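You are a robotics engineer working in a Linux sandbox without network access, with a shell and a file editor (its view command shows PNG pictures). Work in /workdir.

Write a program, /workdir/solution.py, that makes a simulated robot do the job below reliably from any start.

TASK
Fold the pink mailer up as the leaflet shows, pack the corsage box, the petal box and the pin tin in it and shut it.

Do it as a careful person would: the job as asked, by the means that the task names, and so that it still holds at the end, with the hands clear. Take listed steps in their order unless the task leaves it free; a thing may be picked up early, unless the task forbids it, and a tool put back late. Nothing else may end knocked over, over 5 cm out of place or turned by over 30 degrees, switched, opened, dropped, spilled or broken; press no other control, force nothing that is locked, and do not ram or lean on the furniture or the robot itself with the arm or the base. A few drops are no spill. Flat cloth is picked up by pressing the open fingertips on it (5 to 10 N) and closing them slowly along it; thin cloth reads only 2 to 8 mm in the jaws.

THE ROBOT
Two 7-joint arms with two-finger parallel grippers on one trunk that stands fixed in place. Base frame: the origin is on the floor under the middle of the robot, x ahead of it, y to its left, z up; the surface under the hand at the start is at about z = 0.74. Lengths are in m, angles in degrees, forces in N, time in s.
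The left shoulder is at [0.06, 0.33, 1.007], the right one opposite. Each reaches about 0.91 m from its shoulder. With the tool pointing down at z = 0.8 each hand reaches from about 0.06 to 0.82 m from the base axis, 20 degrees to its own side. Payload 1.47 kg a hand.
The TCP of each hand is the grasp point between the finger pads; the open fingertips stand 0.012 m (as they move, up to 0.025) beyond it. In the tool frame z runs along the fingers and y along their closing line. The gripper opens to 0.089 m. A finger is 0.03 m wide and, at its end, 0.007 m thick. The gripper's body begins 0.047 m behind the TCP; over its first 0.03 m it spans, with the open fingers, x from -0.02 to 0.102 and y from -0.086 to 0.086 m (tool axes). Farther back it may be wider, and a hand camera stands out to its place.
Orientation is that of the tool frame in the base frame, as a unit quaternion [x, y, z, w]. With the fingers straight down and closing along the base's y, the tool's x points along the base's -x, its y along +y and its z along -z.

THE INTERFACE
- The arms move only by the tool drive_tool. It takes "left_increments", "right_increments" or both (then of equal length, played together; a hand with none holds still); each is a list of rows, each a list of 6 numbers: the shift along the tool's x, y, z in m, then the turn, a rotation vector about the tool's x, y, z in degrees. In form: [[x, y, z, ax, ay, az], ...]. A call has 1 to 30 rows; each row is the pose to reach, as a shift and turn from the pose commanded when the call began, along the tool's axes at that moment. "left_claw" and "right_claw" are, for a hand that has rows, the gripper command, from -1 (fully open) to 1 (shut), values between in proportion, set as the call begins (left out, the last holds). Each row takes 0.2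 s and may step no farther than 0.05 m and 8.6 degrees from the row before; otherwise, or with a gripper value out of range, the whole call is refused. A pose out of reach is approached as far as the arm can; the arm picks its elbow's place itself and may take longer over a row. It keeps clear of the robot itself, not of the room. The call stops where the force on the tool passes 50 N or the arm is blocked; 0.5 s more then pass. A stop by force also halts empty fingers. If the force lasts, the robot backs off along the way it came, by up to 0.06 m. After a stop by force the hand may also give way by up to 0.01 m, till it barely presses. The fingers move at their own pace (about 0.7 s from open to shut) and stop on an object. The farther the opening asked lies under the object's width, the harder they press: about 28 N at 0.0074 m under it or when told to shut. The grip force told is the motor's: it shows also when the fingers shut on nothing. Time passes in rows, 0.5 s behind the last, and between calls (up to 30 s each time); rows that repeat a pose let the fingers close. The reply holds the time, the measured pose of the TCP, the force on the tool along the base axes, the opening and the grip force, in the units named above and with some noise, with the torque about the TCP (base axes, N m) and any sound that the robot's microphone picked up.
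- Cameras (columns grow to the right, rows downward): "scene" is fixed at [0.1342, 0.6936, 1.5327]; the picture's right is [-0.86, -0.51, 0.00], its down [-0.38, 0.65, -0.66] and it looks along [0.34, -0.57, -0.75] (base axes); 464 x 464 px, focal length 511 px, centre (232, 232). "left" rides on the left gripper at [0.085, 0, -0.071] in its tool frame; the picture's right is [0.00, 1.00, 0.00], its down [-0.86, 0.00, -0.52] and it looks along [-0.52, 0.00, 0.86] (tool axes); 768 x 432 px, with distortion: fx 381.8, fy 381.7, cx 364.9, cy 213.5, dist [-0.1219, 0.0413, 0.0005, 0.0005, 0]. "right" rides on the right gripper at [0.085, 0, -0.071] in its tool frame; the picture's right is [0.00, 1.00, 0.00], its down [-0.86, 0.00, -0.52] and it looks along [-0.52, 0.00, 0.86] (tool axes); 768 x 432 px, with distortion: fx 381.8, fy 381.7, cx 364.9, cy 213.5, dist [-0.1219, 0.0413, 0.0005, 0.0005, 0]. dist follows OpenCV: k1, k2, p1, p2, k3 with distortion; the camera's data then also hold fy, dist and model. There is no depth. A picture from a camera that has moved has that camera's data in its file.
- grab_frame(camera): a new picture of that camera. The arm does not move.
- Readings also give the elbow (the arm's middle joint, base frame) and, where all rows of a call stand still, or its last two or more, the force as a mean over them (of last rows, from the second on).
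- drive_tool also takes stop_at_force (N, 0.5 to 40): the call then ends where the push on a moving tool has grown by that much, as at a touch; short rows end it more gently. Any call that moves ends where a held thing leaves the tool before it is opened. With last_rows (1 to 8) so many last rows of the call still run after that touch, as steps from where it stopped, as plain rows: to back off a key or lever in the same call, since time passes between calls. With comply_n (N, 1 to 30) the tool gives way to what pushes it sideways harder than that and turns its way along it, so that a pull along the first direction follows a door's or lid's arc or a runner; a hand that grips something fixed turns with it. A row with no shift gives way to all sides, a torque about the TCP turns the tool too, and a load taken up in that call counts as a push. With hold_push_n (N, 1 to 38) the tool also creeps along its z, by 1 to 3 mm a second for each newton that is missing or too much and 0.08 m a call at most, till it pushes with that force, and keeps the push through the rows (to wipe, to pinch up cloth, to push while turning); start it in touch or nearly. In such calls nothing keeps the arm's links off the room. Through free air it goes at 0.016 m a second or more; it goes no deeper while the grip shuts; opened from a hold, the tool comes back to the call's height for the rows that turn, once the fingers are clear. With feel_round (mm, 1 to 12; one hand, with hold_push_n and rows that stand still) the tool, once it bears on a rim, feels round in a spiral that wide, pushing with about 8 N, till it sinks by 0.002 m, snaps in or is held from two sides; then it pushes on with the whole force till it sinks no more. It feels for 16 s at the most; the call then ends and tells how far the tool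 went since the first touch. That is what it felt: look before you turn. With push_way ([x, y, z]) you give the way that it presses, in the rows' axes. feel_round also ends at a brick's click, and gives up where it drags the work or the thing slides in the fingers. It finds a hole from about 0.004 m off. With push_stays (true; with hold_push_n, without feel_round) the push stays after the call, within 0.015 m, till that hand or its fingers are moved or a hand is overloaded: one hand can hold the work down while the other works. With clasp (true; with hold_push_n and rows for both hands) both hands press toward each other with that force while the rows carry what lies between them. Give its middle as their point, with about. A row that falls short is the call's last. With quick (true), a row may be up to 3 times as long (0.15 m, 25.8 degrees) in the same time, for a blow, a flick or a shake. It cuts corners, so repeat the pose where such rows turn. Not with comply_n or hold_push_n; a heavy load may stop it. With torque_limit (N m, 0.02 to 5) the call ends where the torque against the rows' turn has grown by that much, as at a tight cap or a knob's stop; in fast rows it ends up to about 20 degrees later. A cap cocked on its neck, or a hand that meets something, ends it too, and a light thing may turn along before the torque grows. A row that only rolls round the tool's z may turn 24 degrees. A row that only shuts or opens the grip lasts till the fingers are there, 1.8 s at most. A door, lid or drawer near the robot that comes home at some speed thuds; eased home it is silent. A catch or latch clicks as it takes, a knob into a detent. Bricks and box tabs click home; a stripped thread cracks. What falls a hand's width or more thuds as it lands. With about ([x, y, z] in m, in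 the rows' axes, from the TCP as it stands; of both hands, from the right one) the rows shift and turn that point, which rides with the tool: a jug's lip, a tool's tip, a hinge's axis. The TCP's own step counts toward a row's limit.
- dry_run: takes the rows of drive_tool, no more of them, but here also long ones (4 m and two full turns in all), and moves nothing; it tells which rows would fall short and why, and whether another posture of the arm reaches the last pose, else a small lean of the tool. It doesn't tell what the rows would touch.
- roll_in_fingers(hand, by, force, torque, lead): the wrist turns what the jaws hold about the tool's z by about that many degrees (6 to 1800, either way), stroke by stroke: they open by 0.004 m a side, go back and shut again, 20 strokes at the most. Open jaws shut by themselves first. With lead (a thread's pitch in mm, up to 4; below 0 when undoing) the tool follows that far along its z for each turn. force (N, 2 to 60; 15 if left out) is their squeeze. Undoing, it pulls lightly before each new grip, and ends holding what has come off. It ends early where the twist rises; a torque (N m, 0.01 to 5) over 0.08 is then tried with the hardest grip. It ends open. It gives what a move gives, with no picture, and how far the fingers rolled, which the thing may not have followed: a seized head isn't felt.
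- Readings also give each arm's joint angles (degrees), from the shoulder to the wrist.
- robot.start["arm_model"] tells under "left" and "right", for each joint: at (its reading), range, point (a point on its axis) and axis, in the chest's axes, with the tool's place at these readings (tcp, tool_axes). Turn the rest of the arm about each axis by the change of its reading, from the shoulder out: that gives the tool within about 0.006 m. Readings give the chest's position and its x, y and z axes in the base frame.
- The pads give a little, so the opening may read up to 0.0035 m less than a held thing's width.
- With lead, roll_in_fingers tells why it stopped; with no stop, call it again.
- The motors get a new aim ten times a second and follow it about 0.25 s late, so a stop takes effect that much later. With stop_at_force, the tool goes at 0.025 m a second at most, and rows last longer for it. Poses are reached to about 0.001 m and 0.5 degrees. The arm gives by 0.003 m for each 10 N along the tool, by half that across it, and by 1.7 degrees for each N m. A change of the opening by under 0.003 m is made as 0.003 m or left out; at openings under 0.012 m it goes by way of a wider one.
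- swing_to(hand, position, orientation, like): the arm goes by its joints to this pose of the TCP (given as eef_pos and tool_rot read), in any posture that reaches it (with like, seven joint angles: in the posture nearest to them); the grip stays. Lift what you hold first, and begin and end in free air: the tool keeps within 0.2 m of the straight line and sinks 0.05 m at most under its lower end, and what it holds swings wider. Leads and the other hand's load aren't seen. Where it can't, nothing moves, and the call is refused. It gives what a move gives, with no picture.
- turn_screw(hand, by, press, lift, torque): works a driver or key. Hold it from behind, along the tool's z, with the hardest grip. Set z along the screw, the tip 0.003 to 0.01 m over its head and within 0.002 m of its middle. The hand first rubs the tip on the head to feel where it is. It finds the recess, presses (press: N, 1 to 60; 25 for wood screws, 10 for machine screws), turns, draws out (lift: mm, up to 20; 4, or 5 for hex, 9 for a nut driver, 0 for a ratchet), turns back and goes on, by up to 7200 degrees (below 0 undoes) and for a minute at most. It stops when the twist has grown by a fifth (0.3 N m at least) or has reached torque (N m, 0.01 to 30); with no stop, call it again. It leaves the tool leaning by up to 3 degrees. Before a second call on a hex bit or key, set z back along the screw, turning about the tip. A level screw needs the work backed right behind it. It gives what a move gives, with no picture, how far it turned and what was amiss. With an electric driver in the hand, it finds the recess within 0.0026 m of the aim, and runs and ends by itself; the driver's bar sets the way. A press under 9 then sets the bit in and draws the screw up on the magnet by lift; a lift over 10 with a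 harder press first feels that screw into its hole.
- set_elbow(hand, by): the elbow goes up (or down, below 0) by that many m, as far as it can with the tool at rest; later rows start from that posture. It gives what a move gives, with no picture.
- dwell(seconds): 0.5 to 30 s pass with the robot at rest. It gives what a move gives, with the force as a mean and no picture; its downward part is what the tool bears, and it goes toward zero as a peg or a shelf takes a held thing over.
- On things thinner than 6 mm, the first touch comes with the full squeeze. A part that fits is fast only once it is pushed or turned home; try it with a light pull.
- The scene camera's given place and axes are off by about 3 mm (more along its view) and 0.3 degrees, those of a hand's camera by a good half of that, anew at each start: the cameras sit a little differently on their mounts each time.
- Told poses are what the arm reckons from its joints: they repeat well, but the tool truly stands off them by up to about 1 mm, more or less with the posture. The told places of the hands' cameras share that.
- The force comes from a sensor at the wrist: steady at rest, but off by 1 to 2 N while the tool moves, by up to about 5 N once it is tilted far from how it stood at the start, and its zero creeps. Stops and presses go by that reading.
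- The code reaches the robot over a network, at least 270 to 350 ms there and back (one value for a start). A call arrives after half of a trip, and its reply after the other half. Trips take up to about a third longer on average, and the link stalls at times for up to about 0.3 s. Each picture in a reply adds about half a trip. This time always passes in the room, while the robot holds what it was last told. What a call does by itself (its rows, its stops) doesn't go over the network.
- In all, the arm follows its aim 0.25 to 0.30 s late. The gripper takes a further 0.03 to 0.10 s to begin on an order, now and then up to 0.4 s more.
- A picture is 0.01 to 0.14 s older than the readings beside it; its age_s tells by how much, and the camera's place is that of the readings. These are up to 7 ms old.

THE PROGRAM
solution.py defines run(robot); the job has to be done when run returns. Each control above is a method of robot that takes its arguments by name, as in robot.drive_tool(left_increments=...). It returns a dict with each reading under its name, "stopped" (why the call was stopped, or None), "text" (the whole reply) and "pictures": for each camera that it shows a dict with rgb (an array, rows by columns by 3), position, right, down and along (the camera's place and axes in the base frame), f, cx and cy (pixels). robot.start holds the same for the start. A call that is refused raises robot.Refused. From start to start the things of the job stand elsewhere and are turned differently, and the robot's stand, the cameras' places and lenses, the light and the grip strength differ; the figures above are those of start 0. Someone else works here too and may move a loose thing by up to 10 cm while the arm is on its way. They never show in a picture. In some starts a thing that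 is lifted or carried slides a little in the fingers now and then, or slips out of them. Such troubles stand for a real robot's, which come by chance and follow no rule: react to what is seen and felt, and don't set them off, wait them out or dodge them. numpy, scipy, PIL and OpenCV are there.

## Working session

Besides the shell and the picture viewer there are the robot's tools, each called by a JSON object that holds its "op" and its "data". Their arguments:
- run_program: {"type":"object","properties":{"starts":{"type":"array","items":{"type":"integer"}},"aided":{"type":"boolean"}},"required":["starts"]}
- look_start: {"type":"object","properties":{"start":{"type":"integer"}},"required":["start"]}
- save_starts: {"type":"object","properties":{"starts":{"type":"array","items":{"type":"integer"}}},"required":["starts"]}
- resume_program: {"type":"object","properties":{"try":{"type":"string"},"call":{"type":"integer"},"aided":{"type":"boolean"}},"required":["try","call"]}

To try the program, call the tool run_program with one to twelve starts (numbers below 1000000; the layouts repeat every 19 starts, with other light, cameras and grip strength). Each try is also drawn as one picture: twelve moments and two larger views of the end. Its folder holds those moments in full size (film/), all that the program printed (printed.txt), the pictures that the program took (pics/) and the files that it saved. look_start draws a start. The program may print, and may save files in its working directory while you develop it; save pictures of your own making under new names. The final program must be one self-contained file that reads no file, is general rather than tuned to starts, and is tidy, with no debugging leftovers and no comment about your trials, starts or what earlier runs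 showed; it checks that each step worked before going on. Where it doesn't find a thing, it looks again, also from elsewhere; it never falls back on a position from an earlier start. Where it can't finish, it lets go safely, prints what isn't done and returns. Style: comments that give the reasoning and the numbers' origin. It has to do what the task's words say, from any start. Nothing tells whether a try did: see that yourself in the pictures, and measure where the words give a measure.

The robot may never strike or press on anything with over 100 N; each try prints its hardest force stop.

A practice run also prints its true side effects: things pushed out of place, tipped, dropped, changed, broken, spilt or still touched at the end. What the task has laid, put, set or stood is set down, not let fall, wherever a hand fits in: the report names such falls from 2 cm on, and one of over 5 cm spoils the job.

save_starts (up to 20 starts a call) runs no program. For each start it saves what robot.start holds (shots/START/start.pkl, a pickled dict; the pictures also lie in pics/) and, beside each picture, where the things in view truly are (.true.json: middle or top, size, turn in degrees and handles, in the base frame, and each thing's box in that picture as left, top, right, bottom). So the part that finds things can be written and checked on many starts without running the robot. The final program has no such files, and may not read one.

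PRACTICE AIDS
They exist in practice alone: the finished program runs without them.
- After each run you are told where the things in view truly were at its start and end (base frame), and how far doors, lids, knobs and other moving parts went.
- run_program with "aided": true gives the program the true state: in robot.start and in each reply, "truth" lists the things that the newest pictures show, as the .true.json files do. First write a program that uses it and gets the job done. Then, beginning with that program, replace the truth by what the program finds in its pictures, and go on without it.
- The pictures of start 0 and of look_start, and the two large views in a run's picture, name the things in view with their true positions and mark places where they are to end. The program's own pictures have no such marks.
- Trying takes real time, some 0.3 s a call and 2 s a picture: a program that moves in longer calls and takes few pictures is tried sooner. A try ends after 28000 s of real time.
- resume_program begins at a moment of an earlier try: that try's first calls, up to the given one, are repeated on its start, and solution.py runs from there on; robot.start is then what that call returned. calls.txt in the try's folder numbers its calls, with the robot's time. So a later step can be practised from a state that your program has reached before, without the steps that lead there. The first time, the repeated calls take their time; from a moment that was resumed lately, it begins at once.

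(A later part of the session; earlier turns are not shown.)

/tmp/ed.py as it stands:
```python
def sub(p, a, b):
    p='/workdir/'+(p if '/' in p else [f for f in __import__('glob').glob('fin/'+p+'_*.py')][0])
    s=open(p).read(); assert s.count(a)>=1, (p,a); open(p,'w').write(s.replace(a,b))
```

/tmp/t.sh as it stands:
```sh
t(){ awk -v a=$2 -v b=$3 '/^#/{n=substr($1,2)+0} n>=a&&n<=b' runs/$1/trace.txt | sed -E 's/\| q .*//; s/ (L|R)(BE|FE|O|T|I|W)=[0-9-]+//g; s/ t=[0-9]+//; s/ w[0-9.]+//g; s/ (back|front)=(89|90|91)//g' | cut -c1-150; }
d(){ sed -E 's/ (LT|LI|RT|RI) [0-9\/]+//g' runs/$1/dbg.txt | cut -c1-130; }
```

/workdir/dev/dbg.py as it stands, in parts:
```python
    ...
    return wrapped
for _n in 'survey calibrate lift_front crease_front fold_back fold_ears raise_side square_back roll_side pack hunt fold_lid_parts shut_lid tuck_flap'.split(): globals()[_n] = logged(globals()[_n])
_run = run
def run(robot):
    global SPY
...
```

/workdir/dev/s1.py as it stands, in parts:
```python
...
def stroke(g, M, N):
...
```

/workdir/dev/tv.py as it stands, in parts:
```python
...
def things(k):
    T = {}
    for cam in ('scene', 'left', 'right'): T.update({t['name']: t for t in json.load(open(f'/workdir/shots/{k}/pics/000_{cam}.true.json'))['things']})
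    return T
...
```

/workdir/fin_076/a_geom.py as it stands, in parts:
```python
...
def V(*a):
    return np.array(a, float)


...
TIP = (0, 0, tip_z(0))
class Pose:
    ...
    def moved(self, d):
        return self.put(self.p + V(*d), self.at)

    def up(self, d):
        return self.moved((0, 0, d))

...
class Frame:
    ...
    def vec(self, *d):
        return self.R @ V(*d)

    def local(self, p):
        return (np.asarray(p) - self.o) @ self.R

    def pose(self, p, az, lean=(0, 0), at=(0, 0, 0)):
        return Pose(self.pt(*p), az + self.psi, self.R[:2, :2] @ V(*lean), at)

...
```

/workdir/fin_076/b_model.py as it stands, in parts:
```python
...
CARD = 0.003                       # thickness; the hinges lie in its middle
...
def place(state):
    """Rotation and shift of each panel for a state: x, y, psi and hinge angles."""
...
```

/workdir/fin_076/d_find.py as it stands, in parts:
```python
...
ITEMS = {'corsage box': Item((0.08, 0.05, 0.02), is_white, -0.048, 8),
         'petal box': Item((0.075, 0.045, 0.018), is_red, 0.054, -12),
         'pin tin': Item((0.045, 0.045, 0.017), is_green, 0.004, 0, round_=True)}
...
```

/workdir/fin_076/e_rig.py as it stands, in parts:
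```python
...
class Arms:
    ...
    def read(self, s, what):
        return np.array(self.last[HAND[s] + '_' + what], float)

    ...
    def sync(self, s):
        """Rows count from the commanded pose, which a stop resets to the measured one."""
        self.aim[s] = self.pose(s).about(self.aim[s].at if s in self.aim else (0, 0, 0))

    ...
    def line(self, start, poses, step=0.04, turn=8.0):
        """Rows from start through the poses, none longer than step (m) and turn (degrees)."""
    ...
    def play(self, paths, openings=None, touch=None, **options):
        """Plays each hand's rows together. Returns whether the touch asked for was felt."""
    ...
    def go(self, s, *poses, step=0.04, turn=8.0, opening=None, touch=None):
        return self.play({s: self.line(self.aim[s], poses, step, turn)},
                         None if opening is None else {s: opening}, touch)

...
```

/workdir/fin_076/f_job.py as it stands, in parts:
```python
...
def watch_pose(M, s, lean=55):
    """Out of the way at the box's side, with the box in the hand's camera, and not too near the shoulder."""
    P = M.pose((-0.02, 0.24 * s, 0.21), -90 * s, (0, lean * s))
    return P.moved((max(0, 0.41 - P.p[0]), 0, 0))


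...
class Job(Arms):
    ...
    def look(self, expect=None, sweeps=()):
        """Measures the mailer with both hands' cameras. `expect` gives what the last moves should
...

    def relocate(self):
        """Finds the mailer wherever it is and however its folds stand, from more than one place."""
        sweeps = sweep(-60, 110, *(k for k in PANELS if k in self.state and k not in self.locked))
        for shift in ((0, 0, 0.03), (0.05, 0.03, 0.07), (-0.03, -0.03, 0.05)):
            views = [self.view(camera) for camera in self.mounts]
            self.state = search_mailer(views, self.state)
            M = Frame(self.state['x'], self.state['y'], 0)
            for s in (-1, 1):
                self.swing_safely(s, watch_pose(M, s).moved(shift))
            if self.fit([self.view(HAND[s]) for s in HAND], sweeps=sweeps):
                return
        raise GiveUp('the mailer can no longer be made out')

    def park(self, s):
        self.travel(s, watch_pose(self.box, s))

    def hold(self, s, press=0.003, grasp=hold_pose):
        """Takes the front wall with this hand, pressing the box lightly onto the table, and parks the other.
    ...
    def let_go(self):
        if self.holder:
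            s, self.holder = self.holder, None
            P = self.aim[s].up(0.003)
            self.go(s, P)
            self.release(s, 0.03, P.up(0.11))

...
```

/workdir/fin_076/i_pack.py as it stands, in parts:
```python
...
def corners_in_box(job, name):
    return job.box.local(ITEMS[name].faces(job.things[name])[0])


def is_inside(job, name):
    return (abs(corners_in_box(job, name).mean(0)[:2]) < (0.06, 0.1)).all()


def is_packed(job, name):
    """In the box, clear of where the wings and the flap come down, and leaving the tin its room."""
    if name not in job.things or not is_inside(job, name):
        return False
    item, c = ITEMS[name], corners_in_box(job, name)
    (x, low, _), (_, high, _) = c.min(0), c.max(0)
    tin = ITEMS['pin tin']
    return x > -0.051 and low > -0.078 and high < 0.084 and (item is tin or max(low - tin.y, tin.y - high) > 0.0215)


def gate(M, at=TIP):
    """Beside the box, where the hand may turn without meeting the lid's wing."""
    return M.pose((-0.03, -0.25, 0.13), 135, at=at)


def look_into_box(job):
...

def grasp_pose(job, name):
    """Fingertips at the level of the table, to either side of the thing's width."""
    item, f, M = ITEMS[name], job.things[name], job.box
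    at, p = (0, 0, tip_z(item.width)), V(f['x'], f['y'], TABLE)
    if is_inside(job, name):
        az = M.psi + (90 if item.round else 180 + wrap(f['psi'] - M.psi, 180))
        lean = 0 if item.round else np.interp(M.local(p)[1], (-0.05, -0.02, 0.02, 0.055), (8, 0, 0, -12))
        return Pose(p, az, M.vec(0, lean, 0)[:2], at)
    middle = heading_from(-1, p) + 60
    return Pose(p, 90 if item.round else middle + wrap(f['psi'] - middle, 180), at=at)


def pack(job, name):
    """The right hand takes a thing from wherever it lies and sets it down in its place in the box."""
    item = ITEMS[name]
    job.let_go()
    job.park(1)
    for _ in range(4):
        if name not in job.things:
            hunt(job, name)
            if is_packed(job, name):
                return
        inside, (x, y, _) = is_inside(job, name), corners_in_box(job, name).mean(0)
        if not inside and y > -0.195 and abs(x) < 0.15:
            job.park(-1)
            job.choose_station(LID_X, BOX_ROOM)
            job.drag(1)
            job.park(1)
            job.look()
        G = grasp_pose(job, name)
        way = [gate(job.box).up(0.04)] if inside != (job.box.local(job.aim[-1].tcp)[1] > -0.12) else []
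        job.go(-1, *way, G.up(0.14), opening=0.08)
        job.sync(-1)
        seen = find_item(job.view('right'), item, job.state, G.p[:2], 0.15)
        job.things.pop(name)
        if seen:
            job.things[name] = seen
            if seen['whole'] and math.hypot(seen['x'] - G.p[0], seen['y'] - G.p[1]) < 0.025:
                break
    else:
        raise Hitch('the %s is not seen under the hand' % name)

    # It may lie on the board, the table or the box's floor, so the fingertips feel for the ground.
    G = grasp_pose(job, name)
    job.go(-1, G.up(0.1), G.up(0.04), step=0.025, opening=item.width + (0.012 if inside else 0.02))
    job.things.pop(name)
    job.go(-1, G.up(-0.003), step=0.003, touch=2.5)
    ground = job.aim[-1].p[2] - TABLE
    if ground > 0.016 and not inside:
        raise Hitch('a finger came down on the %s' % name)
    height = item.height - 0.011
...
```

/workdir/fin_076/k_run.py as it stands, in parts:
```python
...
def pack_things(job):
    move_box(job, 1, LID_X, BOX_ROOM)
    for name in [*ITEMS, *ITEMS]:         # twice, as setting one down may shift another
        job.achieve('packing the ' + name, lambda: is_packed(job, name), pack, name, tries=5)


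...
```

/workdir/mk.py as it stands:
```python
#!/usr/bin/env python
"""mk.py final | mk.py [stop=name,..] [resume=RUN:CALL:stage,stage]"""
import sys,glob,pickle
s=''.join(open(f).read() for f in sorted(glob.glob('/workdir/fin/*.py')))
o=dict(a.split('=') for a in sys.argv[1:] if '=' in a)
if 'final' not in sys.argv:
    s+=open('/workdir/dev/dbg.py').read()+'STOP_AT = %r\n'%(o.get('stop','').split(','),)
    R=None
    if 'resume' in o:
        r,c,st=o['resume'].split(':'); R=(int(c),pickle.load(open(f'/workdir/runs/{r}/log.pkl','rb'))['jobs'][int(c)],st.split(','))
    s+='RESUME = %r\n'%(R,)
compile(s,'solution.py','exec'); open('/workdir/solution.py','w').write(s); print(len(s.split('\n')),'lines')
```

```bash
cd /workdir; grep "== pack" runs/077_start116/dbg.txt; cat > /tmp/p.py <<'EOF'
exec(open('/tmp/ed.py').read())
sub('i', '''def is_packed(job, name):
    """In the box, clear of where the wings and the flap come down, and leaving the tin its room."""
    if name not in job.things or not is_inside(job, name):
        return False
    item, c = ITEMS[name], corners_in_box(job, name)
    (x, low, _), (_, high, _) = c.min(0), c.max(0)
    tin = ITEMS['pin tin']
    return x > -0.051 and low > -0.078 and high < 0.084 and (item is tin or max(low - tin.y, tin.y - high) > 0.0215)
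''', '''def is_by_wall(job, name):
    """Where the wings and the flap come down, and where no finger fits in beside it."""
    x, y, _ = corners_in_box(job, name).T
    return x.min() < -0.051 or y.min() < -0.078 or y.max() > 0.084


def is_packed(job, name):
    """In the box, clear of the walls, and leaving the tin its room."""
    if name not in job.things or not is_inside(job, name) or is_by_wall(job, name):
        return False
    tin = ITEMS['pin tin']
    y = corners_in_box(job, name)[:, 1] - tin.y
    return ITEMS[name] is tin or max(y.min(), -y.max()) > 0.0215
''')
sub('i', '''def grasp_pose(job, name):''', '''def lean_off_wall(y):
    """The fingers thicken upward, so near a side wall the hand leans toward the middle."""
    return np.interp(y, (-0.05, -0.02, 0.02, 0.055), (8, 0, 0, -12))


def grasp_pose(job, name):''')
sub('i', "np.interp(M.local(p)[1], (-0.05, -0.02, 0.02, 0.055), (8, 0, 0, -12))", "lean_off_wall(M.local(p)[1])")
sub('i', '''def pack(job, name):''', '''def slide_off_wall(job, name):
    """The shut fingers press on the thing's top and draw it toward its place."""
    M, item = job.box, ITEMS[name]
    x, y, _ = corners_in_box(job, name).mean(0)
    top = M.pose((x, np.clip(y, -0.068, 0.072), CARD + item.height), 180, (0, lean_off_wall(y)), TIP)
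    job.things.pop(name)
    job.go(-1, top.up(0.08), top.up(0.035), step=0.02, opening=0)
    job.go(-1, top.up(-0.005), step=0.003, touch=4)
    end = job.aim[-1].moved(M.vec(-x, np.clip(item.y - y, -0.03, 0.03), 0))
    job.go(-1, end, step=0.003)
    job.go(-1, end.up(0.02), end.moved(M.vec(-0.01, 0, 0.11)))
    look_into_box(job)


def pack(job, name):''')
sub('i', '''    # It may lie on the board, the table''', '''    if inside and is_by_wall(job, name):
        slide_off_wall(job, name)
        return

    # It may lie on the board, the table''')
s=open('dev/dbg.py').read()
if 'def reloc' not in s:
    s=s.replace("_run = run\n","def reloc(job):\n    job.things.pop('petal box', None); job.relocate()\n_run = run\n").replace("pack hunt","pack slide_off_wall hunt")
    open('dev/dbg.py','w').write(s)
EOF
python /tmp/p.py; N=$(grep -m1 "== pack('petal" runs/077_start116/dbg.txt | sed -E 's/.*#([0-9]+).*/\1/'); echo $N; python mk.py resume=077_start116:$N:reloc,pack_things
```

```text
== pack('corsage box',) #236 t=468
== pack('petal box',) #252 t=498
== pack('pin tin',) #268 t=530
== pack('pin tin',) #288 t=564
252
1973 lines
```

{"op": "resume_program", "data": {"try": "076_start116", "call": 272, "aided": true}}

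```text
start 116: the program ran to its end; ended at 649 s after 72 calls; force stops 0; side effects: none; picture: runs/078_start116/film.png
truly, at the start (base frame, m): pink mailer middle [0.372, 0.109, 0.741], turned -110.0 degrees; corsage box middle [0.432, -0.273, 0.756], turned 82.0 degrees; pink mailer inside top [0.375, 0.108, 0.743], turned -110.0 degrees; petal box middle [0.516, -0.285, 0.755], turned 82.0 degrees; pin tin middle [0.6, -0.296, 0.754], turned 82.0 degrees; order board middle [0.516, -0.285, 0.743], turned 82.0 degrees; pink mailer back wall middle [0.459, 0.078, 0.741], turned to -0.0 degrees (shut 90.0, open 0.0); pink mailer lid middle [0.545, 0.047, 0.741], turned to 0.0 degrees (shut 90.0, open 0.0); pink mailer left back ear middle [0.501, 0.198, 0.741], turned to 0.0 degrees (shut 90.0, open 0.0); pink mailer left outer wall middle [0.417, 0.236, 0.741], turned to 0.0 degrees (shut 90.0, open 0.0); pink mailer left lid wing middle [0.585, 0.156, 0.741], turned to 0.0 degrees (shut 90.0, open 0.0); pink mailer right back ear middle [0.415, -0.042, 0.741], turned to 0.0 degrees (shut 90.0, open 0.0); pink mailer right lid wing middle [0.508, -0.062, 0.741], turned to 0.0 degrees (shut 90.0, open 0.0); pink mailer right outer wall middle [0.326, -0.018, 0.741], turned to 0.0 degrees (shut 90.0, open 0.0); pink mailer left wall top middle [0.428, 0.269, 0.741], turned to 0.0 degrees (shut 90.0, open 0.0); pink mailer front wall middle [0.284, 0.14, 0.741], turned to 0.0 degrees (shut 90.0, open 0.0)
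truly, at the end (base frame, m): pink mailer middle [0.443, 0.204, 0.741], turned -90.0 degrees; corsage box middle [0.442, 0.156, 0.753], turned -180.0 degrees; pink mailer inside top [0.447, 0.204, 0.743], turned -90.0 degrees; petal box middle [0.444, 0.263, 0.752], turned -180.0 degrees; pin tin middle [0.6, -0.296, 0.754], turned 82.0 degrees; pink mailer left lid wing middle [0.513, 0.319, 0.865], turned to 6.7 degrees (shut 90.0, open 0.0); pink mailer right lid wing middle [0.514, 0.088, 0.865], turned to 0.1 degrees (shut 90.0, open 0.0); pink mailer left wall top middle [0.443, 0.304, 0.804], turned to 93.2 degrees (shut 90.0, open 0.0); pink mailer right wall top middle [0.442, 0.104, 0.804], turned to 92.5 degrees (shut 90.0, open 0.0); pink mailer left outer wall middle [0.443, 0.307, 0.773], turned to 89.6 degrees (shut 90.0, open 0.0); pink mailer left front ear middle [0.409, 0.304, 0.772], turned to 89.5 degrees (shut 90.0, open 0.0); pink mailer left inner wall middle [0.443, 0.3, 0.773], turned to 86.1 degrees (shut 90.0, open 0.0); pink mailer right outer wall middle [0.442, 0.1, 0.773], turned to 89.6 degrees (shut 90.0, open 0.0); pink mailer right front ear middle [0.408, 0.104, 0.772], turned to 89.5 degrees (shut 90.0, open 0.0); pink mailer left back ear middle [0.477, 0.304, 0.772], turned to 89.5 degrees (shut 90.0, open 0.0); pink mailer right inner wall middle [0.442, 0.107, 0.773], turned to 86.9 degrees (shut 90.0, open 0.0)
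truly, parts that move: pink mailer back wall turns from 90 (shut) to 0 (open) degrees: -0 at the start, -0.1 to 163.2 on the way, 89.4 at the end; pink mailer lid turns from 90 (shut) to 0 (open) degrees: 0 at the start, -78.2 to 19.7 on the way, -8.7 at the end; pink mailer left back ear turns from 90 (shut) to 0 (open) degrees: 0 at the start, -78.8 to 163 on the way, 89.5 at the end; pink mailer left outer wall turns from 90 (shut) to 0 (open) degrees: 0 at the start, 0 to 90.4 on the way, 89.6 at the end; pink mailer left lid wing turns from 90 (shut) to 0 (open) degrees: 0 at the start, 0 to 17.7 on the way, 6.7 at the end; pink mailer right back ear turns from 90 (shut) to 0 (open) degrees: 0 at the start, -41.6 to 157.1 on the way, 89.5 at the end; pink mailer right lid wing turns from 90 (shut) to 0 (open) degrees: 0 at the start, 0 to 0.1 on the way, 0.1 at the end; pink mailer right outer wall turns from 90 (shut) to 0 (open) degrees: 0 at the start, -0.3 to 90.4 on the way, 89.6 at the end
packing the petal box: the fingers did not close on the petal box; looking again
Stopped packing the petal box did not work
```

```bash
cd /workdir; . /tmp/t.sh; d 078_start116 | cut -c1-140; t 078_start116 262 285 | cut -c1-110
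```

```text
fit #259 q=0.95 n=397 err 0.7 -0.8 -0.4 LW 7/7
== pack('petal box',) #259 t=544
== hunt('petal box',) #260 t=548
fit #264 q=0.87 n=302 err 1.2 -1.2 -0.1
== slide_off_wall('petal box',) #267 t=560
fit #274 q=0.87 n=303 err 1.1 -1.1 -0.1
  things [('pin', [165.0, -493.0], [161.0, -496.0, 14.0]), ('cor', [4.0, -45.0], [0.0, -47.0, 13.0]), ('pet', [-1.0, 64.0], [1.0, 
== pack('petal box',) #274 t=572
== slide_off_wall('petal box',) #277 t=576
fit #284 q=0.87 n=306 err 0.1 -1.9 -0.1
  things [('pin', [165.0, -493.0], [160.0, -497.0, 14.0]), ('cor', [3.0, -46.0], [-1.0, -48.0, 13.0]), ('pet', [-1.0, 63.0], [0.0,
== pack('petal box',) #284 t=587
== slide_off_wall('petal box',) #287 t=591
fit #294 q=0.87 n=303 err 0.4 -1.9 -0.1
  things [('pin', [164.0, -493.0], [160.0, -497.0, 14.0]), ('cor', [3.0, -45.0], [-1.0, -48.0, 13.0]), ('pet', [-1.0, 62.0], [0.0,
== pack('petal box',) #294 t=602
== slide_off_wall('petal box',) #297 t=605
fit #304 q=0.86 n=302 err 0.7 -2.0 -0.1
  things [('pin', [164.0, -493.0], [160.0, -497.0, 14.0]), ('cor', [3.0, -45.0], [-1.0, -48.0, 13.0]), ('pet', [-0.0, 61.0], [1.0,
== pack('petal box',) #304 t=616
packing the petal box: the fingers did not close on the petal box; looking again
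fit #324 q=0.95 n=395 err -0.2 -1.5 -0.3 lid -9/-9 LW 7/7
Stopped packing the petal box did not work
#262 look_into_box:1487 | l [-18, 240, 210] F[1, 2, -1] | r [-31, -1, 170] F[0, 0, 0] | lid=-9 
#265 hunt:1500 | l [-18, 240, 210] F[0, 2, 0] | r [-29, -252, 194] F[0, 0, 0] | lid=-9 
#266 pack:1561 | l [-18, 240, 210] F[1, 2, 0] | r [-1, 60, 163] F[0, 0, 0] | lid=-9 
#268 slide_off_wall:1534 | l [-18, 239, 210] F[0, 2, 0] | r [1, 59, 80] F[0, 0, 0] | lid=-9 
#269 slide_off_wall:1535 | l [-18, 239, 210] F[0, 2, 0] | r [0, 60, 45] F[0, 0, 0] | lid=-9 
#270 slide_off_wall:1537 | l [-18, 239, 210] F[0, 2, 0] | r [2, 48, 45] F[0, 0, 0] | lid=-9 
#271 slide_off_wall:1538 | l [-18, 239, 210] F[0, 2, 0] | r [-9, 47, 155] F[0, 0, 0] | lid=-9 
#272 look_into_box:1487 | l [-18, 239, 210] F[0, 2, 0] | r [-29, 0, 170] F[0, 0, 0] | lid=-9 
#275 swing:821 | l [-18, 239, 210] F[0, 2, 0] | r [-29, 0, 170] F[0, 0, 0] | lid=-9 
#276 pack:1561 | l [-19, 239, 210] F[1, 2, 0] | r [-1, 58, 163] F[0, 0, 0] | lid=-9 
#278 slide_off_wall:1534 | l [-19, 239, 210] F[0, 2, -1] | r [1, 58, 80] F[0, 1, 0] | lid=-9 
#279 slide_off_wall:1535 | l [-20, 238, 210] F[1, 2, 0] | r [0, 57, 45] F[0, 0, 0] | lid=-9 
#280 slide_off_wall:1537 | l [-20, 238, 210] F[1, 2, -1] | r [1, 47, 46] F[0, 0, 0] | lid=-9 
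#281 slide_off_wall:1538 | l [-20, 238, 210] F[0, 2, -1] | r [-9, 47, 155] F[0, 0, -1] | lid=-9 
#282 look_into_box:1487 | l [-20, 238, 210] F[1, 2, -1] | r [-30, -2, 171] F[0, 0, 0] | lid=-9 
#285 swing:821 | l [-20, 238, 210] F[1, 2, 0] | r [-31, -2, 170] F[0, 0, 0] | lid=-9 
```

```bash
cd /workdir; cat > /tmp/p.py <<'EOF'
exec(open('/tmp/ed.py').read())
sub('i', '''    end = job.aim[-1].moved(M.vec(-x, np.clip(item.y - y, -0.03, 0.03), 0))
    job.go(-1, end, step=0.003)
''', '''    start = job.aim[-1].up(-0.002)       # the arm gives 3 mm for 10 N
    end = start.moved(M.vec(-x, np.clip(item.y - y, -0.03, 0.03), 0))
    job.go(-1, start, start, end, end, step=0.003)
''')
sub('i', '''    if inside and is_by_wall(job, name):
        slide_off_wall(job, name)
        return
''', '''    if is_packed(job, name):
        return
    if inside and is_by_wall(job, name):
        slide_off_wall(job, name)
        return
''')
EOF
python /tmp/p.py; python mk.py resume=077_start116:252:reloc,pack_things
```

```text
1976 lines
```

{"op": "resume_program", "data": {"try": "076_start116", "call": 272, "aided": true}}

```text
start 116: the program ran to its end; ended at 639 s after 58 calls; force stops 0; side effects: none; picture: runs/079_start116/film.png
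truly, at the start (base frame, m): pink mailer middle [0.372, 0.109, 0.741], turned -110.0 degrees; corsage box middle [0.432, -0.273, 0.756], turned 82.0 degrees; pink mailer inside top [0.375, 0.108, 0.743], turned -110.0 degrees; petal box middle [0.516, -0.285, 0.755], turned 82.0 degrees; pin tin middle [0.6, -0.296, 0.754], turned 82.0 degrees; order board middle [0.516, -0.285, 0.743], turned 82.0 degrees; pink mailer back wall middle [0.459, 0.078, 0.741], turned to -0.0 degrees (shut 90.0, open 0.0); pink mailer lid middle [0.545, 0.047, 0.741], turned to 0.0 degrees (shut 90.0, open 0.0); pink mailer left back ear middle [0.501, 0.198, 0.741], turned to 0.0 degrees (shut 90.0, open 0.0); pink mailer left outer wall middle [0.417, 0.236, 0.741], turned to 0.0 degrees (shut 90.0, open 0.0); pink mailer left lid wing middle [0.585, 0.156, 0.741], turned to 0.0 degrees (shut 90.0, open 0.0); pink mailer right back ear middle [0.415, -0.042, 0.741], turned to 0.0 degrees (shut 90.0, open 0.0); pink mailer right lid wing middle [0.508, -0.062, 0.741], turned to 0.0 degrees (shut 90.0, open 0.0); pink mailer right outer wall middle [0.326, -0.018, 0.741], turned to 0.0 degrees (shut 90.0, open 0.0); pink mailer left wall top middle [0.428, 0.269, 0.741], turned to 0.0 degrees (shut 90.0, open 0.0); pink mailer front wall middle [0.284, 0.14, 0.741], turned to 0.0 degrees (shut 90.0, open 0.0)
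truly, at the end (base frame, m): pink mailer middle [0.445, 0.197, 0.741], turned -92.0 degrees; corsage box middle [0.443, 0.149, 0.753], turned 179.0 degrees; pink mailer inside top [0.449, 0.197, 0.743], turned -92.0 degrees; petal box middle [0.445, 0.256, 0.752], turned 179.0 degrees; pin tin middle [0.437, 0.203, 0.751], turned 82.0 degrees; pink mailer lid middle [0.521, 0.195, 0.863], turned to -11.9 degrees (shut 90.0, open 0.0); pink mailer tuck flap middle [0.54, 0.194, 0.949], turned to 0.5 degrees (shut 90.0, open 0.0); pink mailer front wall middle [0.383, 0.199, 0.773], turned to 89.4 degrees (shut 90.0, open 0.0); pink mailer right wall top middle [0.442, 0.097, 0.804], turned to 92.4 degrees (shut 90.0, open 0.0); pink mailer left wall top middle [0.447, 0.297, 0.804], turned to 93.6 degrees (shut 90.0, open 0.0); pink mailer right lid wing middle [0.518, 0.08, 0.864], turned to 0.1 degrees (shut 90.0, open 0.0); pink mailer back wall middle [0.507, 0.195, 0.773], turned to 88.9 degrees (shut 90.0, open 0.0); pink mailer right front ear middle [0.408, 0.098, 0.772], turned to 89.5 degrees (shut 90.0, open 0.0); pink mailer left lid wing middle [0.522, 0.31, 0.864], turned to 6.7 degrees (shut 90.0, open 0.0); pink mailer right inner wall middle [0.442, 0.101, 0.773], turned to 87.0 degrees (shut 90.0, open 0.0); pink mailer right outer wall middle [0.442, 0.094, 0.773], turned to 89.6 degrees (shut 90.0, open 0.0)
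truly, parts that move: pink mailer back wall turns from 90 (shut) to 0 (open) degrees: -0 at the start, -0 to 89.4 on the way, 88.9 at the end; pink mailer lid turns from 90 (shut) to 0 (open) degrees: 0 at the start, -11.9 to 0 on the way, -11.9 at the end; pink mailer left back ear turns from 90 (shut) to 0 (open) degrees: 0 at the start, 0 to 89.5 on the way, 89.5 at the end; pink mailer left outer wall turns from 90 (shut) to 0 (open) degrees: 0 at the start, 0 to 89.6 on the way, 89.6 at the end; pink mailer left lid wing turns from 90 (shut) to 0 (open) degrees: 0 at the start, 0 to 6.7 on the way, 6.7 at the end; pink mailer right back ear turns from 90 (shut) to 0 (open) degrees: 0 at the start, 0 to 89.5 on the way, 89.5 at the end; pink mailer right lid wing turns from 90 (shut) to 0 (open) degrees: 0 at the start, 0 to 0.1 on the way, 0.1 at the end; pink mailer right outer wall turns from 90 (shut) to 0 (open) degrees: 0 at the start, 0 to 89.6 on the way, 89.6 at the end
done
```

```bash
cd /workdir; . /tmp/t.sh; grep -E "==|things" runs/079_start116/dbg.txt | cut -c1-200; t 079_start116 268 272 | cut -c1-110
```

```text
== pack('petal box',) #259 t=544
== hunt('petal box',) #260 t=548
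== slide_off_wall('petal box',) #267 t=560
  things [('pin', [164.0, -490.0], [160.0, -494.0, 14.0]), ('cor', [4.0, -45.0], [0.0, -47.0, 13.0]), ('pet', [-1.0, 66.0], [0.0, 65.0, 12.0])]
== pack('petal box',) #274 t=573
== slide_off_wall('petal box',) #277 t=576
  things [('pin', [163.0, -489.0], [159.0, -493.0, 14.0]), ('cor', [3.0, -45.0], [-1.0, -48.0, 13.0]), ('pet', [-1.0, 63.0], [-1.0, 61.0, 12.0])]
== pack('petal box',) #284 t=588
== slide_off_wall('petal box',) #287 t=592
  things [('pin', [163.0, -487.0], [159.0, -491.0, 14.0]), ('cor', [4.0, -45.0], [0.0, -47.0, 13.0]), ('pet', [-2.0, 60.0], [0.0, 59.0, 12.0])]
== pack('pin tin',) #294 t=603
  things [('cor', [3.0, -45.0], [-0.0, -48.0, 13.0]), ('pet', [-1.0, 61.0], [-2.0, 59.0, 12.0]), ('pin', [-8.0, 7.0], [-8.0, 6.0, 11.0])]
#268 slide_off_wall:1534 | l [-18, 240, 210] F[0, 2, 0] | r [-1, 60, 80] F[0, 0, 0] | lid=-9 
#269 slide_off_wall:1535 | l [-18, 240, 210] F[1, 2, 0] | r [-1, 60, 46] F[1, 0, 0] | lid=-9 
#270 slide_off_wall:1538 | l [-19, 242, 210] F[0, 2, 0] | r [-1, 51, 45] F[0, 2, 3] | lid=-9 
#271 slide_off_wall:1539 | l [-19, 242, 210] F[1, 2, -1] | r [-11, 50, 153] F[0, 0, -1] | lid=-9 
#272 look_into_box:1487 | l [-19, 242, 210] F[1, 2, -1] | r [-30, 1, 169] F[0, 0, 0] | lid=-9 
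```

```bash
cd /workdir; cat > /tmp/p.py <<'EOF'
exec(open('/tmp/ed.py').read())
sub('i', '''    """The shut fingers press on the thing's top and draw it toward its place."""''',
'''    """The shut fingers press on the thing's top and draw it toward its place. They slide
    on it, and the box on the table, as easily as it does on the floor: it follows a third of the stroke."""''')
sub('i', '''    start = job.aim[-1].up(-0.002)       # the arm gives 3 mm for 10 N
    end = start.moved(M.vec(-x, np.clip(item.y - y, -0.03, 0.03), 0))
''', '''    start = job.aim[-1].up(-0.0025)       # the arm gives 3 mm for 10 N
    end = start.moved(M.vec(*np.clip(3 * V(-x, item.y - y), -0.03, 0.03), 0))
''')
sub('k', "pack, name, tries=5)", "pack, name, tries=8)")
EOF
python /tmp/p.py; python mk.py resume=077_start116:252:reloc,pack_things,close_box
```

```text
1977 lines
```

{"op": "resume_program", "data": {"try": "076_start116", "call": 272, "aided": true}}

```text
start 116: the program ran to its end; ended at 816 s after 138 calls; force stops 0; side effects: none; picture: runs/080_start116/film.png
truly, at the start (base frame, m): pink mailer middle [0.372, 0.109, 0.741], turned -110.0 degrees; corsage box middle [0.432, -0.273, 0.756], turned 82.0 degrees; pink mailer inside top [0.375, 0.108, 0.743], turned -110.0 degrees; petal box middle [0.516, -0.285, 0.755], turned 82.0 degrees; pin tin middle [0.6, -0.296, 0.754], turned 82.0 degrees; order board middle [0.516, -0.285, 0.743], turned 82.0 degrees; pink mailer back wall middle [0.459, 0.078, 0.741], turned to -0.0 degrees (shut 90.0, open 0.0); pink mailer lid middle [0.545, 0.047, 0.741], turned to 0.0 degrees (shut 90.0, open 0.0); pink mailer left back ear middle [0.501, 0.198, 0.741], turned to 0.0 degrees (shut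 90.0, open 0.0); pink mailer left outer wall middle [0.417, 0.236, 0.741], turned to 0.0 degrees (shut 90.0, open 0.0); pink mailer left lid wing middle [0.585, 0.156, 0.741], turned to 0.0 degrees (shut 90.0, open 0.0); pink mailer right back ear middle [0.415, -0.042, 0.741], turned to 0.0 degrees (shut 90.0, open 0.0); pink mailer right lid wing middle [0.508, -0.062, 0.741], turned to 0.0 degrees (shut 90.0, open 0.0); pink mailer right outer wall middle [0.326, -0.018, 0.741], turned to 0.0 degrees (shut 90.0, open 0.0); pink mailer left wall top middle [0.428, 0.269, 0.741], turned to 0.0 degrees (shut 90.0, open 0.0); pink mailer front wall middle [0.284, 0.14, 0.741], turned to 0.0 degrees (shut 90.0, open 0.0)
truly, at the end (base frame, m): pink mailer left wall top middle [0.441, 0.31, 0.804], turned to 93.3 degrees (shut 90.0, open 0.0); pink mailer left outer wall middle [0.44, 0.314, 0.773], turned to 89.6 degrees (shut 90.0, open 0.0); pink mailer left lid wing middle [0.441, 0.303, 0.779], turned to 89.0 degrees (shut 90.0, open 0.0); pink mailer left inner wall middle [0.441, 0.307, 0.773], turned to 86.0 degrees (shut 90.0, open 0.0); pink mailer right wall top middle [0.444, 0.11, 0.804], turned to 92.2 degrees (shut 90.0, open 0.0); pink mailer lid middle [0.443, 0.21, 0.802], turned to 91.5 degrees (shut 90.0, open 0.0); pink mailer back wall middle [0.503, 0.211, 0.773], turned to 90.7 degrees (shut 90.0, open 0.0); pink mailer right outer wall middle [0.444, 0.107, 0.773], turned to 89.6 degrees (shut 90.0, open 0.0); pink mailer tuck flap middle [0.384, 0.209, 0.772], turned to 88.1 degrees (shut 90.0, open 0.0); pink mailer front wall middle [0.381, 0.209, 0.773], turned to 89.7 degrees (shut 90.0, open 0.0); pink mailer right inner wall middle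 [0.444, 0.114, 0.773], turned to 87.2 degrees (shut 90.0, open 0.0); pink mailer right lid wing middle [0.444, 0.124, 0.779], turned to 103.2 degrees (shut 90.0, open 0.0); order board middle [0.516, -0.285, 0.743], turned 82.0 degrees
truly, parts that move: pink mailer back wall turns from 90 (shut) to 0 (open) degrees: -0 at the start, -0 to 91.2 on the way, 90.7 at the end; pink mailer lid turns from 90 (shut) to 0 (open) degrees: 0 at the start, -15.2 to 91.5 on the way, 91.5 at the end; pink mailer left back ear turns from 90 (shut) to 0 (open) degrees: 0 at the start, 0 to 89.6 on the way, 89.6 at the end; pink mailer left outer wall turns from 90 (shut) to 0 (open) degrees: 0 at the start, 0 to 89.6 on the way, 89.6 at the end; pink mailer left lid wing turns from 90 (shut) to 0 (open) degrees: 0 at the start, 0 to 164.5 on the way, 89 at the end; pink mailer right back ear turns from 90 (shut) to 0 (open) degrees: 0 at the start, 0 to 90 on the way, 89.6 at the end; pink mailer right lid wing turns from 90 (shut) to 0 (open) degrees: 0 at the start, 0 to 172 on the way, 103.2 at the end; pink mailer right outer wall turns from 90 (shut) to 0 (open) degrees: 0 at the start, 0 to 90.4 on the way, 89.6 at the end
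done
```

```bash
cd /workdir; . /tmp/t.sh; grep -E "==|things" runs/080_start116/dbg.txt | cut -c1-200; t 080_start116 268 272 | cut -c1-110; awk '{print $4}' runs/076_start112/calls.txt | wc -l; ls runs/076_start112/pics | grep png | sed 's/.png//' | tr '\n' ' ' | cut -c1-1500
```

```text
== pack('petal box',) #259 t=544
== hunt('petal box',) #260 t=548
== slide_off_wall('petal box',) #267 t=559
  things [('pin', [162.0, -492.0], [159.0, -495.0, 14.0]), ('cor', [2.0, -46.0], [-1.0, -48.0, 13.0]), ('pet', [-1.0, 65.0], [0.0, 64.0, 12.0])]
== pack('petal box',) #274 t=572
== slide_off_wall('petal box',) #277 t=576
  things [('pin', [160.0, -488.0], [158.0, -491.0, 14.0]), ('cor', [5.0, -46.0], [-1.0, -48.0, 13.0]), ('pet', [-1.0, 63.0], [0.0, 63.0, 12.0])]
== pack('petal box',) #284 t=589
== slide_off_wall('petal box',) #287 t=593
  things [('pin', [160.0, -483.0], [156.0, -487.0, 14.0]), ('cor', [5.0, -46.0], [-1.0, -49.0, 13.0]), ('pet', [-1.0, 62.0], [0.0, 60.0, 12.0])]
== pack('petal box',) #294 t=606
== slide_off_wall('petal box',) #297 t=609
  things [('pin', [158.0, -478.0], [155.0, -482.0, 14.0]), ('cor', [3.0, -46.0], [-1.0, -49.0, 13.0]), ('pet', [-1.0, 59.0], [0.0, 58.0, 12.0])]
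== pack('pin tin',) #304 t=622
  things [('cor', [3.0, -47.0], [-1.0, -49.0, 13.0]), ('pet', [-0.0, 60.0], [-1.0, 58.0, 12.0]), ('pin', [-8.0, 7.0], [-8.0, 5.0, 11.0])]
== fold_lid_parts #320 t=656
== shut_lid #367 t=749
== tuck_flap #367 t=749
#268 slide_off_wall:1535 | l [-18, 240, 210] F[0, 2, -1] | r [1, 61, 80] F[0, 0, 0] | lid=-9 
#269 slide_off_wall:1536 | l [-17, 240, 210] F[0, 2, 0] | r [1, 60, 45] F[0, 0, 0] | lid=-9 
#270 slide_off_wall:1539 | l [-19, 241, 210] F[0, 2, -1] | r [2, 31, 42] F[0, 0, 0] | lid=-9 
#271 slide_off_wall:1540 | l [-19, 241, 210] F[0, 2, -1] | r [-9, 32, 153] F[0, 0, -1] | lid=-9 
#272 look_into_box:1487 | l [-19, 241, 210] F[0, 2, -1] | r [-30, -1, 170] F[0, 0, 0] | lid=-9 
423
000_left 000_right 000_scene 004_scene 005_right 006_left 008_left 009_right 012_left 013_right 021_left 022_right 028_left 029_right 030_left 032_right 034_left 035_right 038_left 039_right 059_left 060_right 064_left 065_right 072_left 073_right 091_left 092_right 096_left 097_right 103_left 104_right 122_left 123_right 126_left 127_right 133_left 134_right 151_left 152_right 170_left 171_right 174_left 176_right 205_left 206_right 208_left 209_right 219_left 220_right 241_left 242_right 247_left 248_right 266_left 267_right 276_left 277_right 282_left 283_right 295_left 296_right 302_left 303_right 323_left 324_right 329_left 330_right 352_left 353_right 360_right 366_left 373_right 374_left 377_right 383_left 390_right 391_left 394_right 400_left 407_right 408_left 414_left 415_right 449_left 450_right 464_left 465_right 474_left 475_right 
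```

```bash
cd /workdir; cat > /tmp/p.py <<'EOF'
exec(open('/tmp/ed.py').read())
sub('i', '''    start = job.aim[-1].up(-0.0025)       # the arm gives 3 mm for 10 N
    end = start.moved(M.vec(*np.clip(3 * V(-x, item.y - y), -0.03, 0.03), 0))
    job.go(-1, start, start, end, end, step=0.003)
''', '''    start = job.aim[-1]
    end = start.moved(M.vec(*np.clip(3 * V(-x, item.y - y), -0.025, 0.025), 0))
    job.play({-1: [start] * 5 + job.line(start, [end], 0.002)}, hold_push_n=15)
    job.sync(-1)
''')
EOF
python /tmp/p.py; python mk.py resume=077_start116:252:reloc,pack_things stop=look_into_box; grep -n "hold_push_n" -A3 fin/g_flat.py fin/h_walls.py | head -30; sed -n 68,90p fin/g_flat.py
```

```text
1978 lines
fin/g_flat.py:74:        job.play({s: [finger(s, k, CARD) for k in np.clip(np.arange(-3, n + 2) / n, 0, 1)] for s in spots}, hold_push_n=10)
fin/g_flat.py-75-        for s in spots:
fin/g_flat.py-76-            job.sync(s)
fin/g_flat.py-77-        job.play({s: [job.aim[s].up(z) for z in (0.01, 0.04, 0.07)] for s in spots})
--
fin/g_flat.py:185:    job.play({1: [job.aim[1]] * 6}, hold_push_n=16, push_stays=True)
fin/g_flat.py-186-    job.go(-1, *(bending(a) for a in np.r_[max(20, job.angle('front') - 20):130:5, 130:161:3]))
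fin/g_flat.py-187-    for angle in range(166, 192, 3):       # the arm gives, so the measured height decides
fin/g_flat.py-188-        job.go(-1, bending(angle))
        # Pushing away from the shoulder, the folded left arm would dig in, so its finger trails like a brush.
        lean = {1: 0, -1: 0}
        lean[1] = 12 * (finger(1, 1, 0).p[0] > finger(1, 0, 0).p[0] + 0.01)

        job.play({s: job.line(job.aim[s], [finger(s, 0, z) for z in (0.08, 0.012, 0.008, 0.005, CARD)]) for s in spots})
        n = math.ceil(max(np.linalg.norm(finger(s, 1, 0).p - finger(s, 0, 0).p) for s in spots) / 0.006)
        job.play({s: [finger(s, k, CARD) for k in np.clip(np.arange(-3, n + 2) / n, 0, 1)] for s in spots}, hold_push_n=10)
        for s in spots:
            job.sync(s)
        job.play({s: [job.aim[s].up(z) for z in (0.01, 0.04, 0.07)] for s in spots})
        job.state.update(x=M.o[0] + shift[0], y=M.o[1] + shift[1], psi=M.psi + turn)
    raise Hitch('the blank does not follow the fingers')


def at_edge(job, gap):
    """The blank's frame when its front edge lies this far behind the table's."""
    y = job.choose_station(job.edge.o[0] + 0.125 + gap, BLANK).o[1]
    return Frame(*job.edge.pt(0.125 + gap, y - WORK_Y, 0)[:2], job.edge.psi)


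def calibrate(job):
    """The cameras sit up to 3 mm off their told places. Seen from opposite sides and
    two heights, the blank shows by how much."""
```

{"op": "resume_program", "data": {"try": "076_start116", "call": 272, "aided": true}}

```text
start 116: the program ran to its end; ended at 698 s after 92 calls; force stops 0; side effects: none; picture: runs/081_start116/film.png
truly, at the start (base frame, m): pink mailer middle [0.372, 0.109, 0.741], turned -110.0 degrees; corsage box middle [0.432, -0.273, 0.756], turned 82.0 degrees; pink mailer inside top [0.375, 0.108, 0.743], turned -110.0 degrees; petal box middle [0.516, -0.285, 0.755], turned 82.0 degrees; pin tin middle [0.6, -0.296, 0.754], turned 82.0 degrees; order board middle [0.516, -0.285, 0.743], turned 82.0 degrees; pink mailer back wall middle [0.459, 0.078, 0.741], turned to -0.0 degrees (shut 90.0, open 0.0); pink mailer lid middle [0.545, 0.047, 0.741], turned to 0.0 degrees (shut 90.0, open 0.0); pink mailer left back ear middle [0.501, 0.198, 0.741], turned to 0.0 degrees (shut 90.0, open 0.0); pink mailer left outer wall middle [0.417, 0.236, 0.741], turned to 0.0 degrees (shut 90.0, open 0.0); pink mailer left lid wing middle [0.585, 0.156, 0.741], turned to 0.0 degrees (shut 90.0, open 0.0); pink mailer right back ear middle [0.415, -0.042, 0.741], turned to 0.0 degrees (shut 90.0, open 0.0); pink mailer right lid wing middle [0.508, -0.062, 0.741], turned to 0.0 degrees (shut 90.0, open 0.0); pink mailer right outer wall middle [0.326, -0.018, 0.741], turned to 0.0 degrees (shut 90.0, open 0.0); pink mailer left wall top middle [0.428, 0.269, 0.741], turned to 0.0 degrees (shut 90.0, open 0.0); pink mailer front wall middle [0.284, 0.14, 0.741], turned to 0.0 degrees (shut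 90.0, open 0.0)
truly, at the end (base frame, m): pink mailer middle [0.463, -0.014, 0.741], turned -91.0 degrees; corsage box middle [0.457, -0.052, 0.753], turned 178.0 degrees; pink mailer inside top [0.467, -0.014, 0.743], turned -91.0 degrees; petal box middle [0.463, 0.048, 0.752], turned -180.0 degrees; pin tin middle [0.6, -0.296, 0.754], turned 82.0 degrees; pink mailer lid middle [0.535, -0.015, 0.864], turned to -9.8 degrees (shut 90.0, open 0.0); pink mailer left wall top middle [0.464, 0.086, 0.804], turned to 93.7 degrees (shut 90.0, open 0.0); pink mailer front wall middle [0.401, -0.013, 0.773], turned to 90.0 degrees (shut 90.0, open 0.0); pink mailer tuck flap middle [0.551, -0.015, 0.95], turned to 0.5 degrees (shut 90.0, open 0.0); pink mailer left lid wing middle [0.534, 0.101, 0.865], turned to 6.7 degrees (shut 90.0, open 0.0); pink mailer left inner wall middle [0.464, 0.083, 0.773], turned to 85.7 degrees (shut 90.0, open 0.0); pink mailer left outer wall middle [0.464, 0.09, 0.773], turned to 89.6 degrees (shut 90.0, open 0.0); pink mailer right wall top middle [0.461, -0.114, 0.804], turned to 92.4 degrees (shut 90.0, open 0.0); pink mailer back wall middle [0.524, -0.015, 0.773], turned to 89.5 degrees (shut 90.0, open 0.0); pink mailer right inner wall middle [0.461, -0.11, 0.773], turned to 86.9 degrees (shut 90.0, open 0.0); pink mailer right lid wing middle [0.534, -0.13, 0.864], turned to 0.1 degrees (shut 90.0, open 0.0)
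truly, parts that move: pink mailer back wall turns from 90 (shut) to 0 (open) degrees: -0 at the start, -0 to 89.5 on the way, 89.5 at the end; pink mailer lid turns from 90 (shut) to 0 (open) degrees: 0 at the start, -9.8 to 0 on the way, -9.8 at the end; pink mailer left back ear turns from 90 (shut) to 0 (open) degrees: 0 at the start, 0 to 89.5 on the way, 89.5 at the end; pink mailer left outer wall turns from 90 (shut) to 0 (open) degrees: 0 at the start, 0 to 89.6 on the way, 89.6 at the end; pink mailer left lid wing turns from 90 (shut) to 0 (open) degrees: 0 at the start, 0 to 6.7 on the way, 6.7 at the end; pink mailer right back ear turns from 90 (shut) to 0 (open) degrees: 0 at the start, 0 to 89.5 on the way, 89.5 at the end; pink mailer right lid wing turns from 90 (shut) to 0 (open) degrees: 0 at the start, 0 to 0.1 on the way, 0.1 at the end; pink mailer right outer wall turns from 90 (shut) to 0 (open) degrees: 0 at the start, 0 to 89.6 on the way, 89.6 at the end
Stopped packing the petal box did not work
```

```bash
cd /workdir; . /tmp/t.sh; grep -E "==|things" runs/081_start116/dbg.txt | cut -c1-200; t 081_start116 268 272 | cut -c1-110
```

```text
== pack('petal box',) #259 t=544
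== hunt('petal box',) #260 t=548
== slide_off_wall('petal box',) #267 t=559
  things [('pin', [159.0, -466.0], [157.0, -469.0, 14.0]), ('cor', [2.0, -43.0], [-1.0, -45.0, 13.0]), ('pet', [-1.0, 64.0], [-1.0, 66.0, 12.0])]
== pack('petal box',) #274 t=573
== slide_off_wall('petal box',) #277 t=577
  things [('pin', [157.0, -439.0], [152.0, -443.0, 14.0]), ('cor', [1.0, -42.0], [-2.0, -45.0, 13.0]), ('pet', [-1.0, 65.0], [0.0, 65.0, 12.0])]
== pack('petal box',) #284 t=590
== slide_off_wall('petal box',) #287 t=594
  things [('pin', [153.0, -412.0], [154.0, -414.0, 14.0]), ('cor', [-1.0, -41.0], [-2.0, -44.0, 13.0]), ('pet', [-1.0, 61.0], [-1.0, 64.0, 12.0])]
== pack('petal box',) #294 t=608
== slide_off_wall('petal box',) #297 t=612
  things [('pin', [152.0, -384.0], [152.0, -386.0, 14.0]), ('cor', [1.0, -40.0], [-3.0, -42.0, 13.0]), ('pet', [-1.0, 64.0], [-1.0, 64.0, 12.0])]
== pack('petal box',) #304 t=626
== slide_off_wall('petal box',) #307 t=630
  things [('pin', [148.0, -358.0], [149.0, -360.0, 14.0]), ('cor', [-5.0, -39.0], [-3.0, -41.0, 13.0]), ('pet', [-1.0, 63.0], [-1.0, 64.0, 12.0])]
== pack('petal box',) #314 t=644
== slide_off_wall('petal box',) #317 t=647
  things [('pin', [145.0, -331.0], [146.0, -334.0, 14.0]), ('cor', [-6.0, -37.0], [-3.0, -40.0, 13.0]), ('pet', [-1.0, 63.0], [-1.0, 63.0, 12.0])]
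== pack('petal box',) #324 t=661
== slide_off_wall('petal box',) #327 t=665
  things [('pin', [144.0, -304.0], [143.0, -307.0, 14.0]), ('cor', [-6.0, -37.0], [-4.0, -40.0, 13.0]), ('pet', [-1.0, 63.0], [-1.0, 62.0, 12.0])]
== pack('petal box',) #334 t=679
== slide_off_wall('petal box',) #337 t=683
  things [('pin', [142.0, -278.0], [142.0, -280.0, 14.0]), ('cor', [-6.0, -35.0], [-5.0, -38.0, 13.0]), ('pet', [-1.0, 63.0], [-1.0, 62.0, 12.0])]
#268 slide_off_wall:1535 | l [-18, 240, 210] F[0, 2, -1] | r [0, 61, 80] F[0, 0, 0] | lid=-9 
#269 slide_off_wall:1536 | l [-18, 240, 210] F[0, 2, -1] | r [0, 61, 45] F[0, 0, 0] | lid=-9 
#270 slide_off_wall:1539 | l [-23, 251, 210] F[0, 2, -1] | r [-1, 58, 45] F[-2, 6, 18] | lid=-9 
#271 slide_off_wall:1541 | l [-21, 267, 210] F[0, 2, 0] | r [-10, 58, 141] F[0, 0, 0] | lid=-9 
#272 look_into_box:1487 | l [-21, 267, 210] F[0, 2, -1] | r [-33, 22, 157] F[0, 0, 0] | lid=-9 
```

```bash
cd /workdir; cat > /tmp/p.py <<'EOF'
import re
exec(open('/tmp/ed.py').read())
s=open('fin/i_pack.py').read()
a=s.index('def slide_off_wall'); b=s.index('def pack(')
s=s[:a]+'''def slide_off_wall(job, name):
    """The shut fingers of the nearer hand press on the thing's top and draw it toward its place.
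    The other hand holds the box, which slides on the table more easily than the thing on its floor."""
    item = ITEMS[name]
    x, y, _ = corners_in_box(job, name).mean(0)
    s = 1 if y > 0 else -1
    job.things.pop(name)
    job.go(-1, gate(job.box).up(0.04), watch_pose(job.box, -1))
    M = job.hold(-s)
    top = M.pose((min(x, -0.012), y, CARD + item.height), -90 * s, at=TIP)      # the gripper's body clears the lid
    job.go(s, top.up(0.13), top.up(0.035), opening=0)
    job.go(s, top.up(-0.005), step=0.003, touch=4)
    start = job.aim[s]
    end = start.moved(M.vec(*np.clip(1.3 * V(-x, item.y - y), -0.025, 0.025), 0))
    job.play({s: [start] * 5 + job.line(start, [end, end], 0.002)}, hold_push_n=12)
    job.sync(s)
    job.go(s, job.aim[s].up(0.13), watch_pose(M, s))
    job.let_go()
    job.park(-s)
    job.look()


'''+s[b:]
a=s.index('def lean_off_wall'); b=s.index('def grasp_pose')
s=s[:a]+s[b:]
s=s.replace("lean_off_wall(M.local(p)[1])","np.interp(M.local(p)[1], (-0.05, -0.02, 0.02, 0.055), (8, 0, 0, -12))")
open('fin/i_pack.py','w').write(s)
EOF
python /tmp/p.py; python mk.py resume=077_start116:252:reloc,pack_things
```

```text
1978 lines
```

{"op": "resume_program", "data": {"try": "076_start116", "call": 272, "aided": true}}

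```text
start 116: the program ran to its end; ended at 640 s after 54 calls; force stops 0; side effects: none; picture: runs/082_start116/film.png
truly, at the start (base frame, m): pink mailer middle [0.372, 0.109, 0.741], turned -110.0 degrees; corsage box middle [0.432, -0.273, 0.756], turned 82.0 degrees; pink mailer inside top [0.375, 0.108, 0.743], turned -110.0 degrees; petal box middle [0.516, -0.285, 0.755], turned 82.0 degrees; pin tin middle [0.6, -0.296, 0.754], turned 82.0 degrees; order board middle [0.516, -0.285, 0.743], turned 82.0 degrees; pink mailer back wall middle [0.459, 0.078, 0.741], turned to -0.0 degrees (shut 90.0, open 0.0); pink mailer lid middle [0.545, 0.047, 0.741], turned to 0.0 degrees (shut 90.0, open 0.0); pink mailer left back ear middle [0.501, 0.198, 0.741], turned to 0.0 degrees (shut 90.0, open 0.0); pink mailer left outer wall middle [0.417, 0.236, 0.741], turned to 0.0 degrees (shut 90.0, open 0.0); pink mailer left lid wing middle [0.585, 0.156, 0.741], turned to 0.0 degrees (shut 90.0, open 0.0); pink mailer right back ear middle [0.415, -0.042, 0.741], turned to 0.0 degrees (shut 90.0, open 0.0); pink mailer right lid wing middle [0.508, -0.062, 0.741], turned to 0.0 degrees (shut 90.0, open 0.0); pink mailer right outer wall middle [0.326, -0.018, 0.741], turned to 0.0 degrees (shut 90.0, open 0.0); pink mailer left wall top middle [0.428, 0.269, 0.741], turned to 0.0 degrees (shut 90.0, open 0.0); pink mailer front wall middle [0.284, 0.14, 0.741], turned to 0.0 degrees (shut 90.0, open 0.0)
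truly, at the end (base frame, m): pink mailer middle [0.442, 0.203, 0.741], turned -90.0 degrees; corsage box middle [0.442, 0.155, 0.753], turned -179.0 degrees; pink mailer inside top [0.446, 0.203, 0.743], turned -90.0 degrees; petal box middle [0.444, 0.257, 0.752], turned -179.0 degrees; pin tin middle [0.434, 0.207, 0.751], turned 83.0 degrees; pink mailer lid middle [0.517, 0.204, 0.863], turned to -11.0 degrees (shut 90.0, open 0.0); pink mailer tuck flap middle [0.536, 0.204, 0.949], turned to 0.5 degrees (shut 90.0, open 0.0); pink mailer front wall middle [0.38, 0.203, 0.773], turned to 89.4 degrees (shut 90.0, open 0.0); pink mailer right wall top middle [0.443, 0.103, 0.804], turned to 92.3 degrees (shut 90.0, open 0.0); pink mailer left wall top middle [0.442, 0.303, 0.804], turned to 93.6 degrees (shut 90.0, open 0.0); pink mailer right lid wing middle [0.518, 0.088, 0.864], turned to 0.1 degrees (shut 90.0, open 0.0); pink mailer left lid wing middle [0.514, 0.319, 0.865], turned to 6.7 degrees (shut 90.0, open 0.0); pink mailer back wall middle [0.504, 0.204, 0.773], turned to 88.9 degrees (shut 90.0, open 0.0); pink mailer right inner wall middle [0.443, 0.107, 0.773], turned to 87.0 degrees (shut 90.0, open 0.0); pink mailer right front ear middle [0.409, 0.103, 0.772], turned to 89.5 degrees (shut 90.0, open 0.0); pink mailer left inner wall middle [0.442, 0.299, 0.773], turned to 85.8 degrees (shut 90.0, open 0.0)
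truly, parts that move: pink mailer back wall turns from 90 (shut) to 0 (open) degrees: -0 at the start, -0 to 89.5 on the way, 88.9 at the end; pink mailer lid turns from 90 (shut) to 0 (open) degrees: 0 at the start, -11 to 0 on the way, -11 at the end; pink mailer left back ear turns from 90 (shut) to 0 (open) degrees: 0 at the start, 0 to 89.5 on the way, 89.5 at the end; pink mailer left outer wall turns from 90 (shut) to 0 (open) degrees: 0 at the start, 0 to 89.6 on the way, 89.6 at the end; pink mailer left lid wing turns from 90 (shut) to 0 (open) degrees: 0 at the start, 0 to 6.7 on the way, 6.7 at the end; pink mailer right back ear turns from 90 (shut) to 0 (open) degrees: 0 at the start, 0 to 89.5 on the way, 89.5 at the end; pink mailer right lid wing turns from 90 (shut) to 0 (open) degrees: 0 at the start, 0 to 0.1 on the way, 0.1 at the end; pink mailer right outer wall turns from 90 (shut) to 0 (open) degrees: 0 at the start, 0 to 89.6 on the way, 89.6 at the end
done
```

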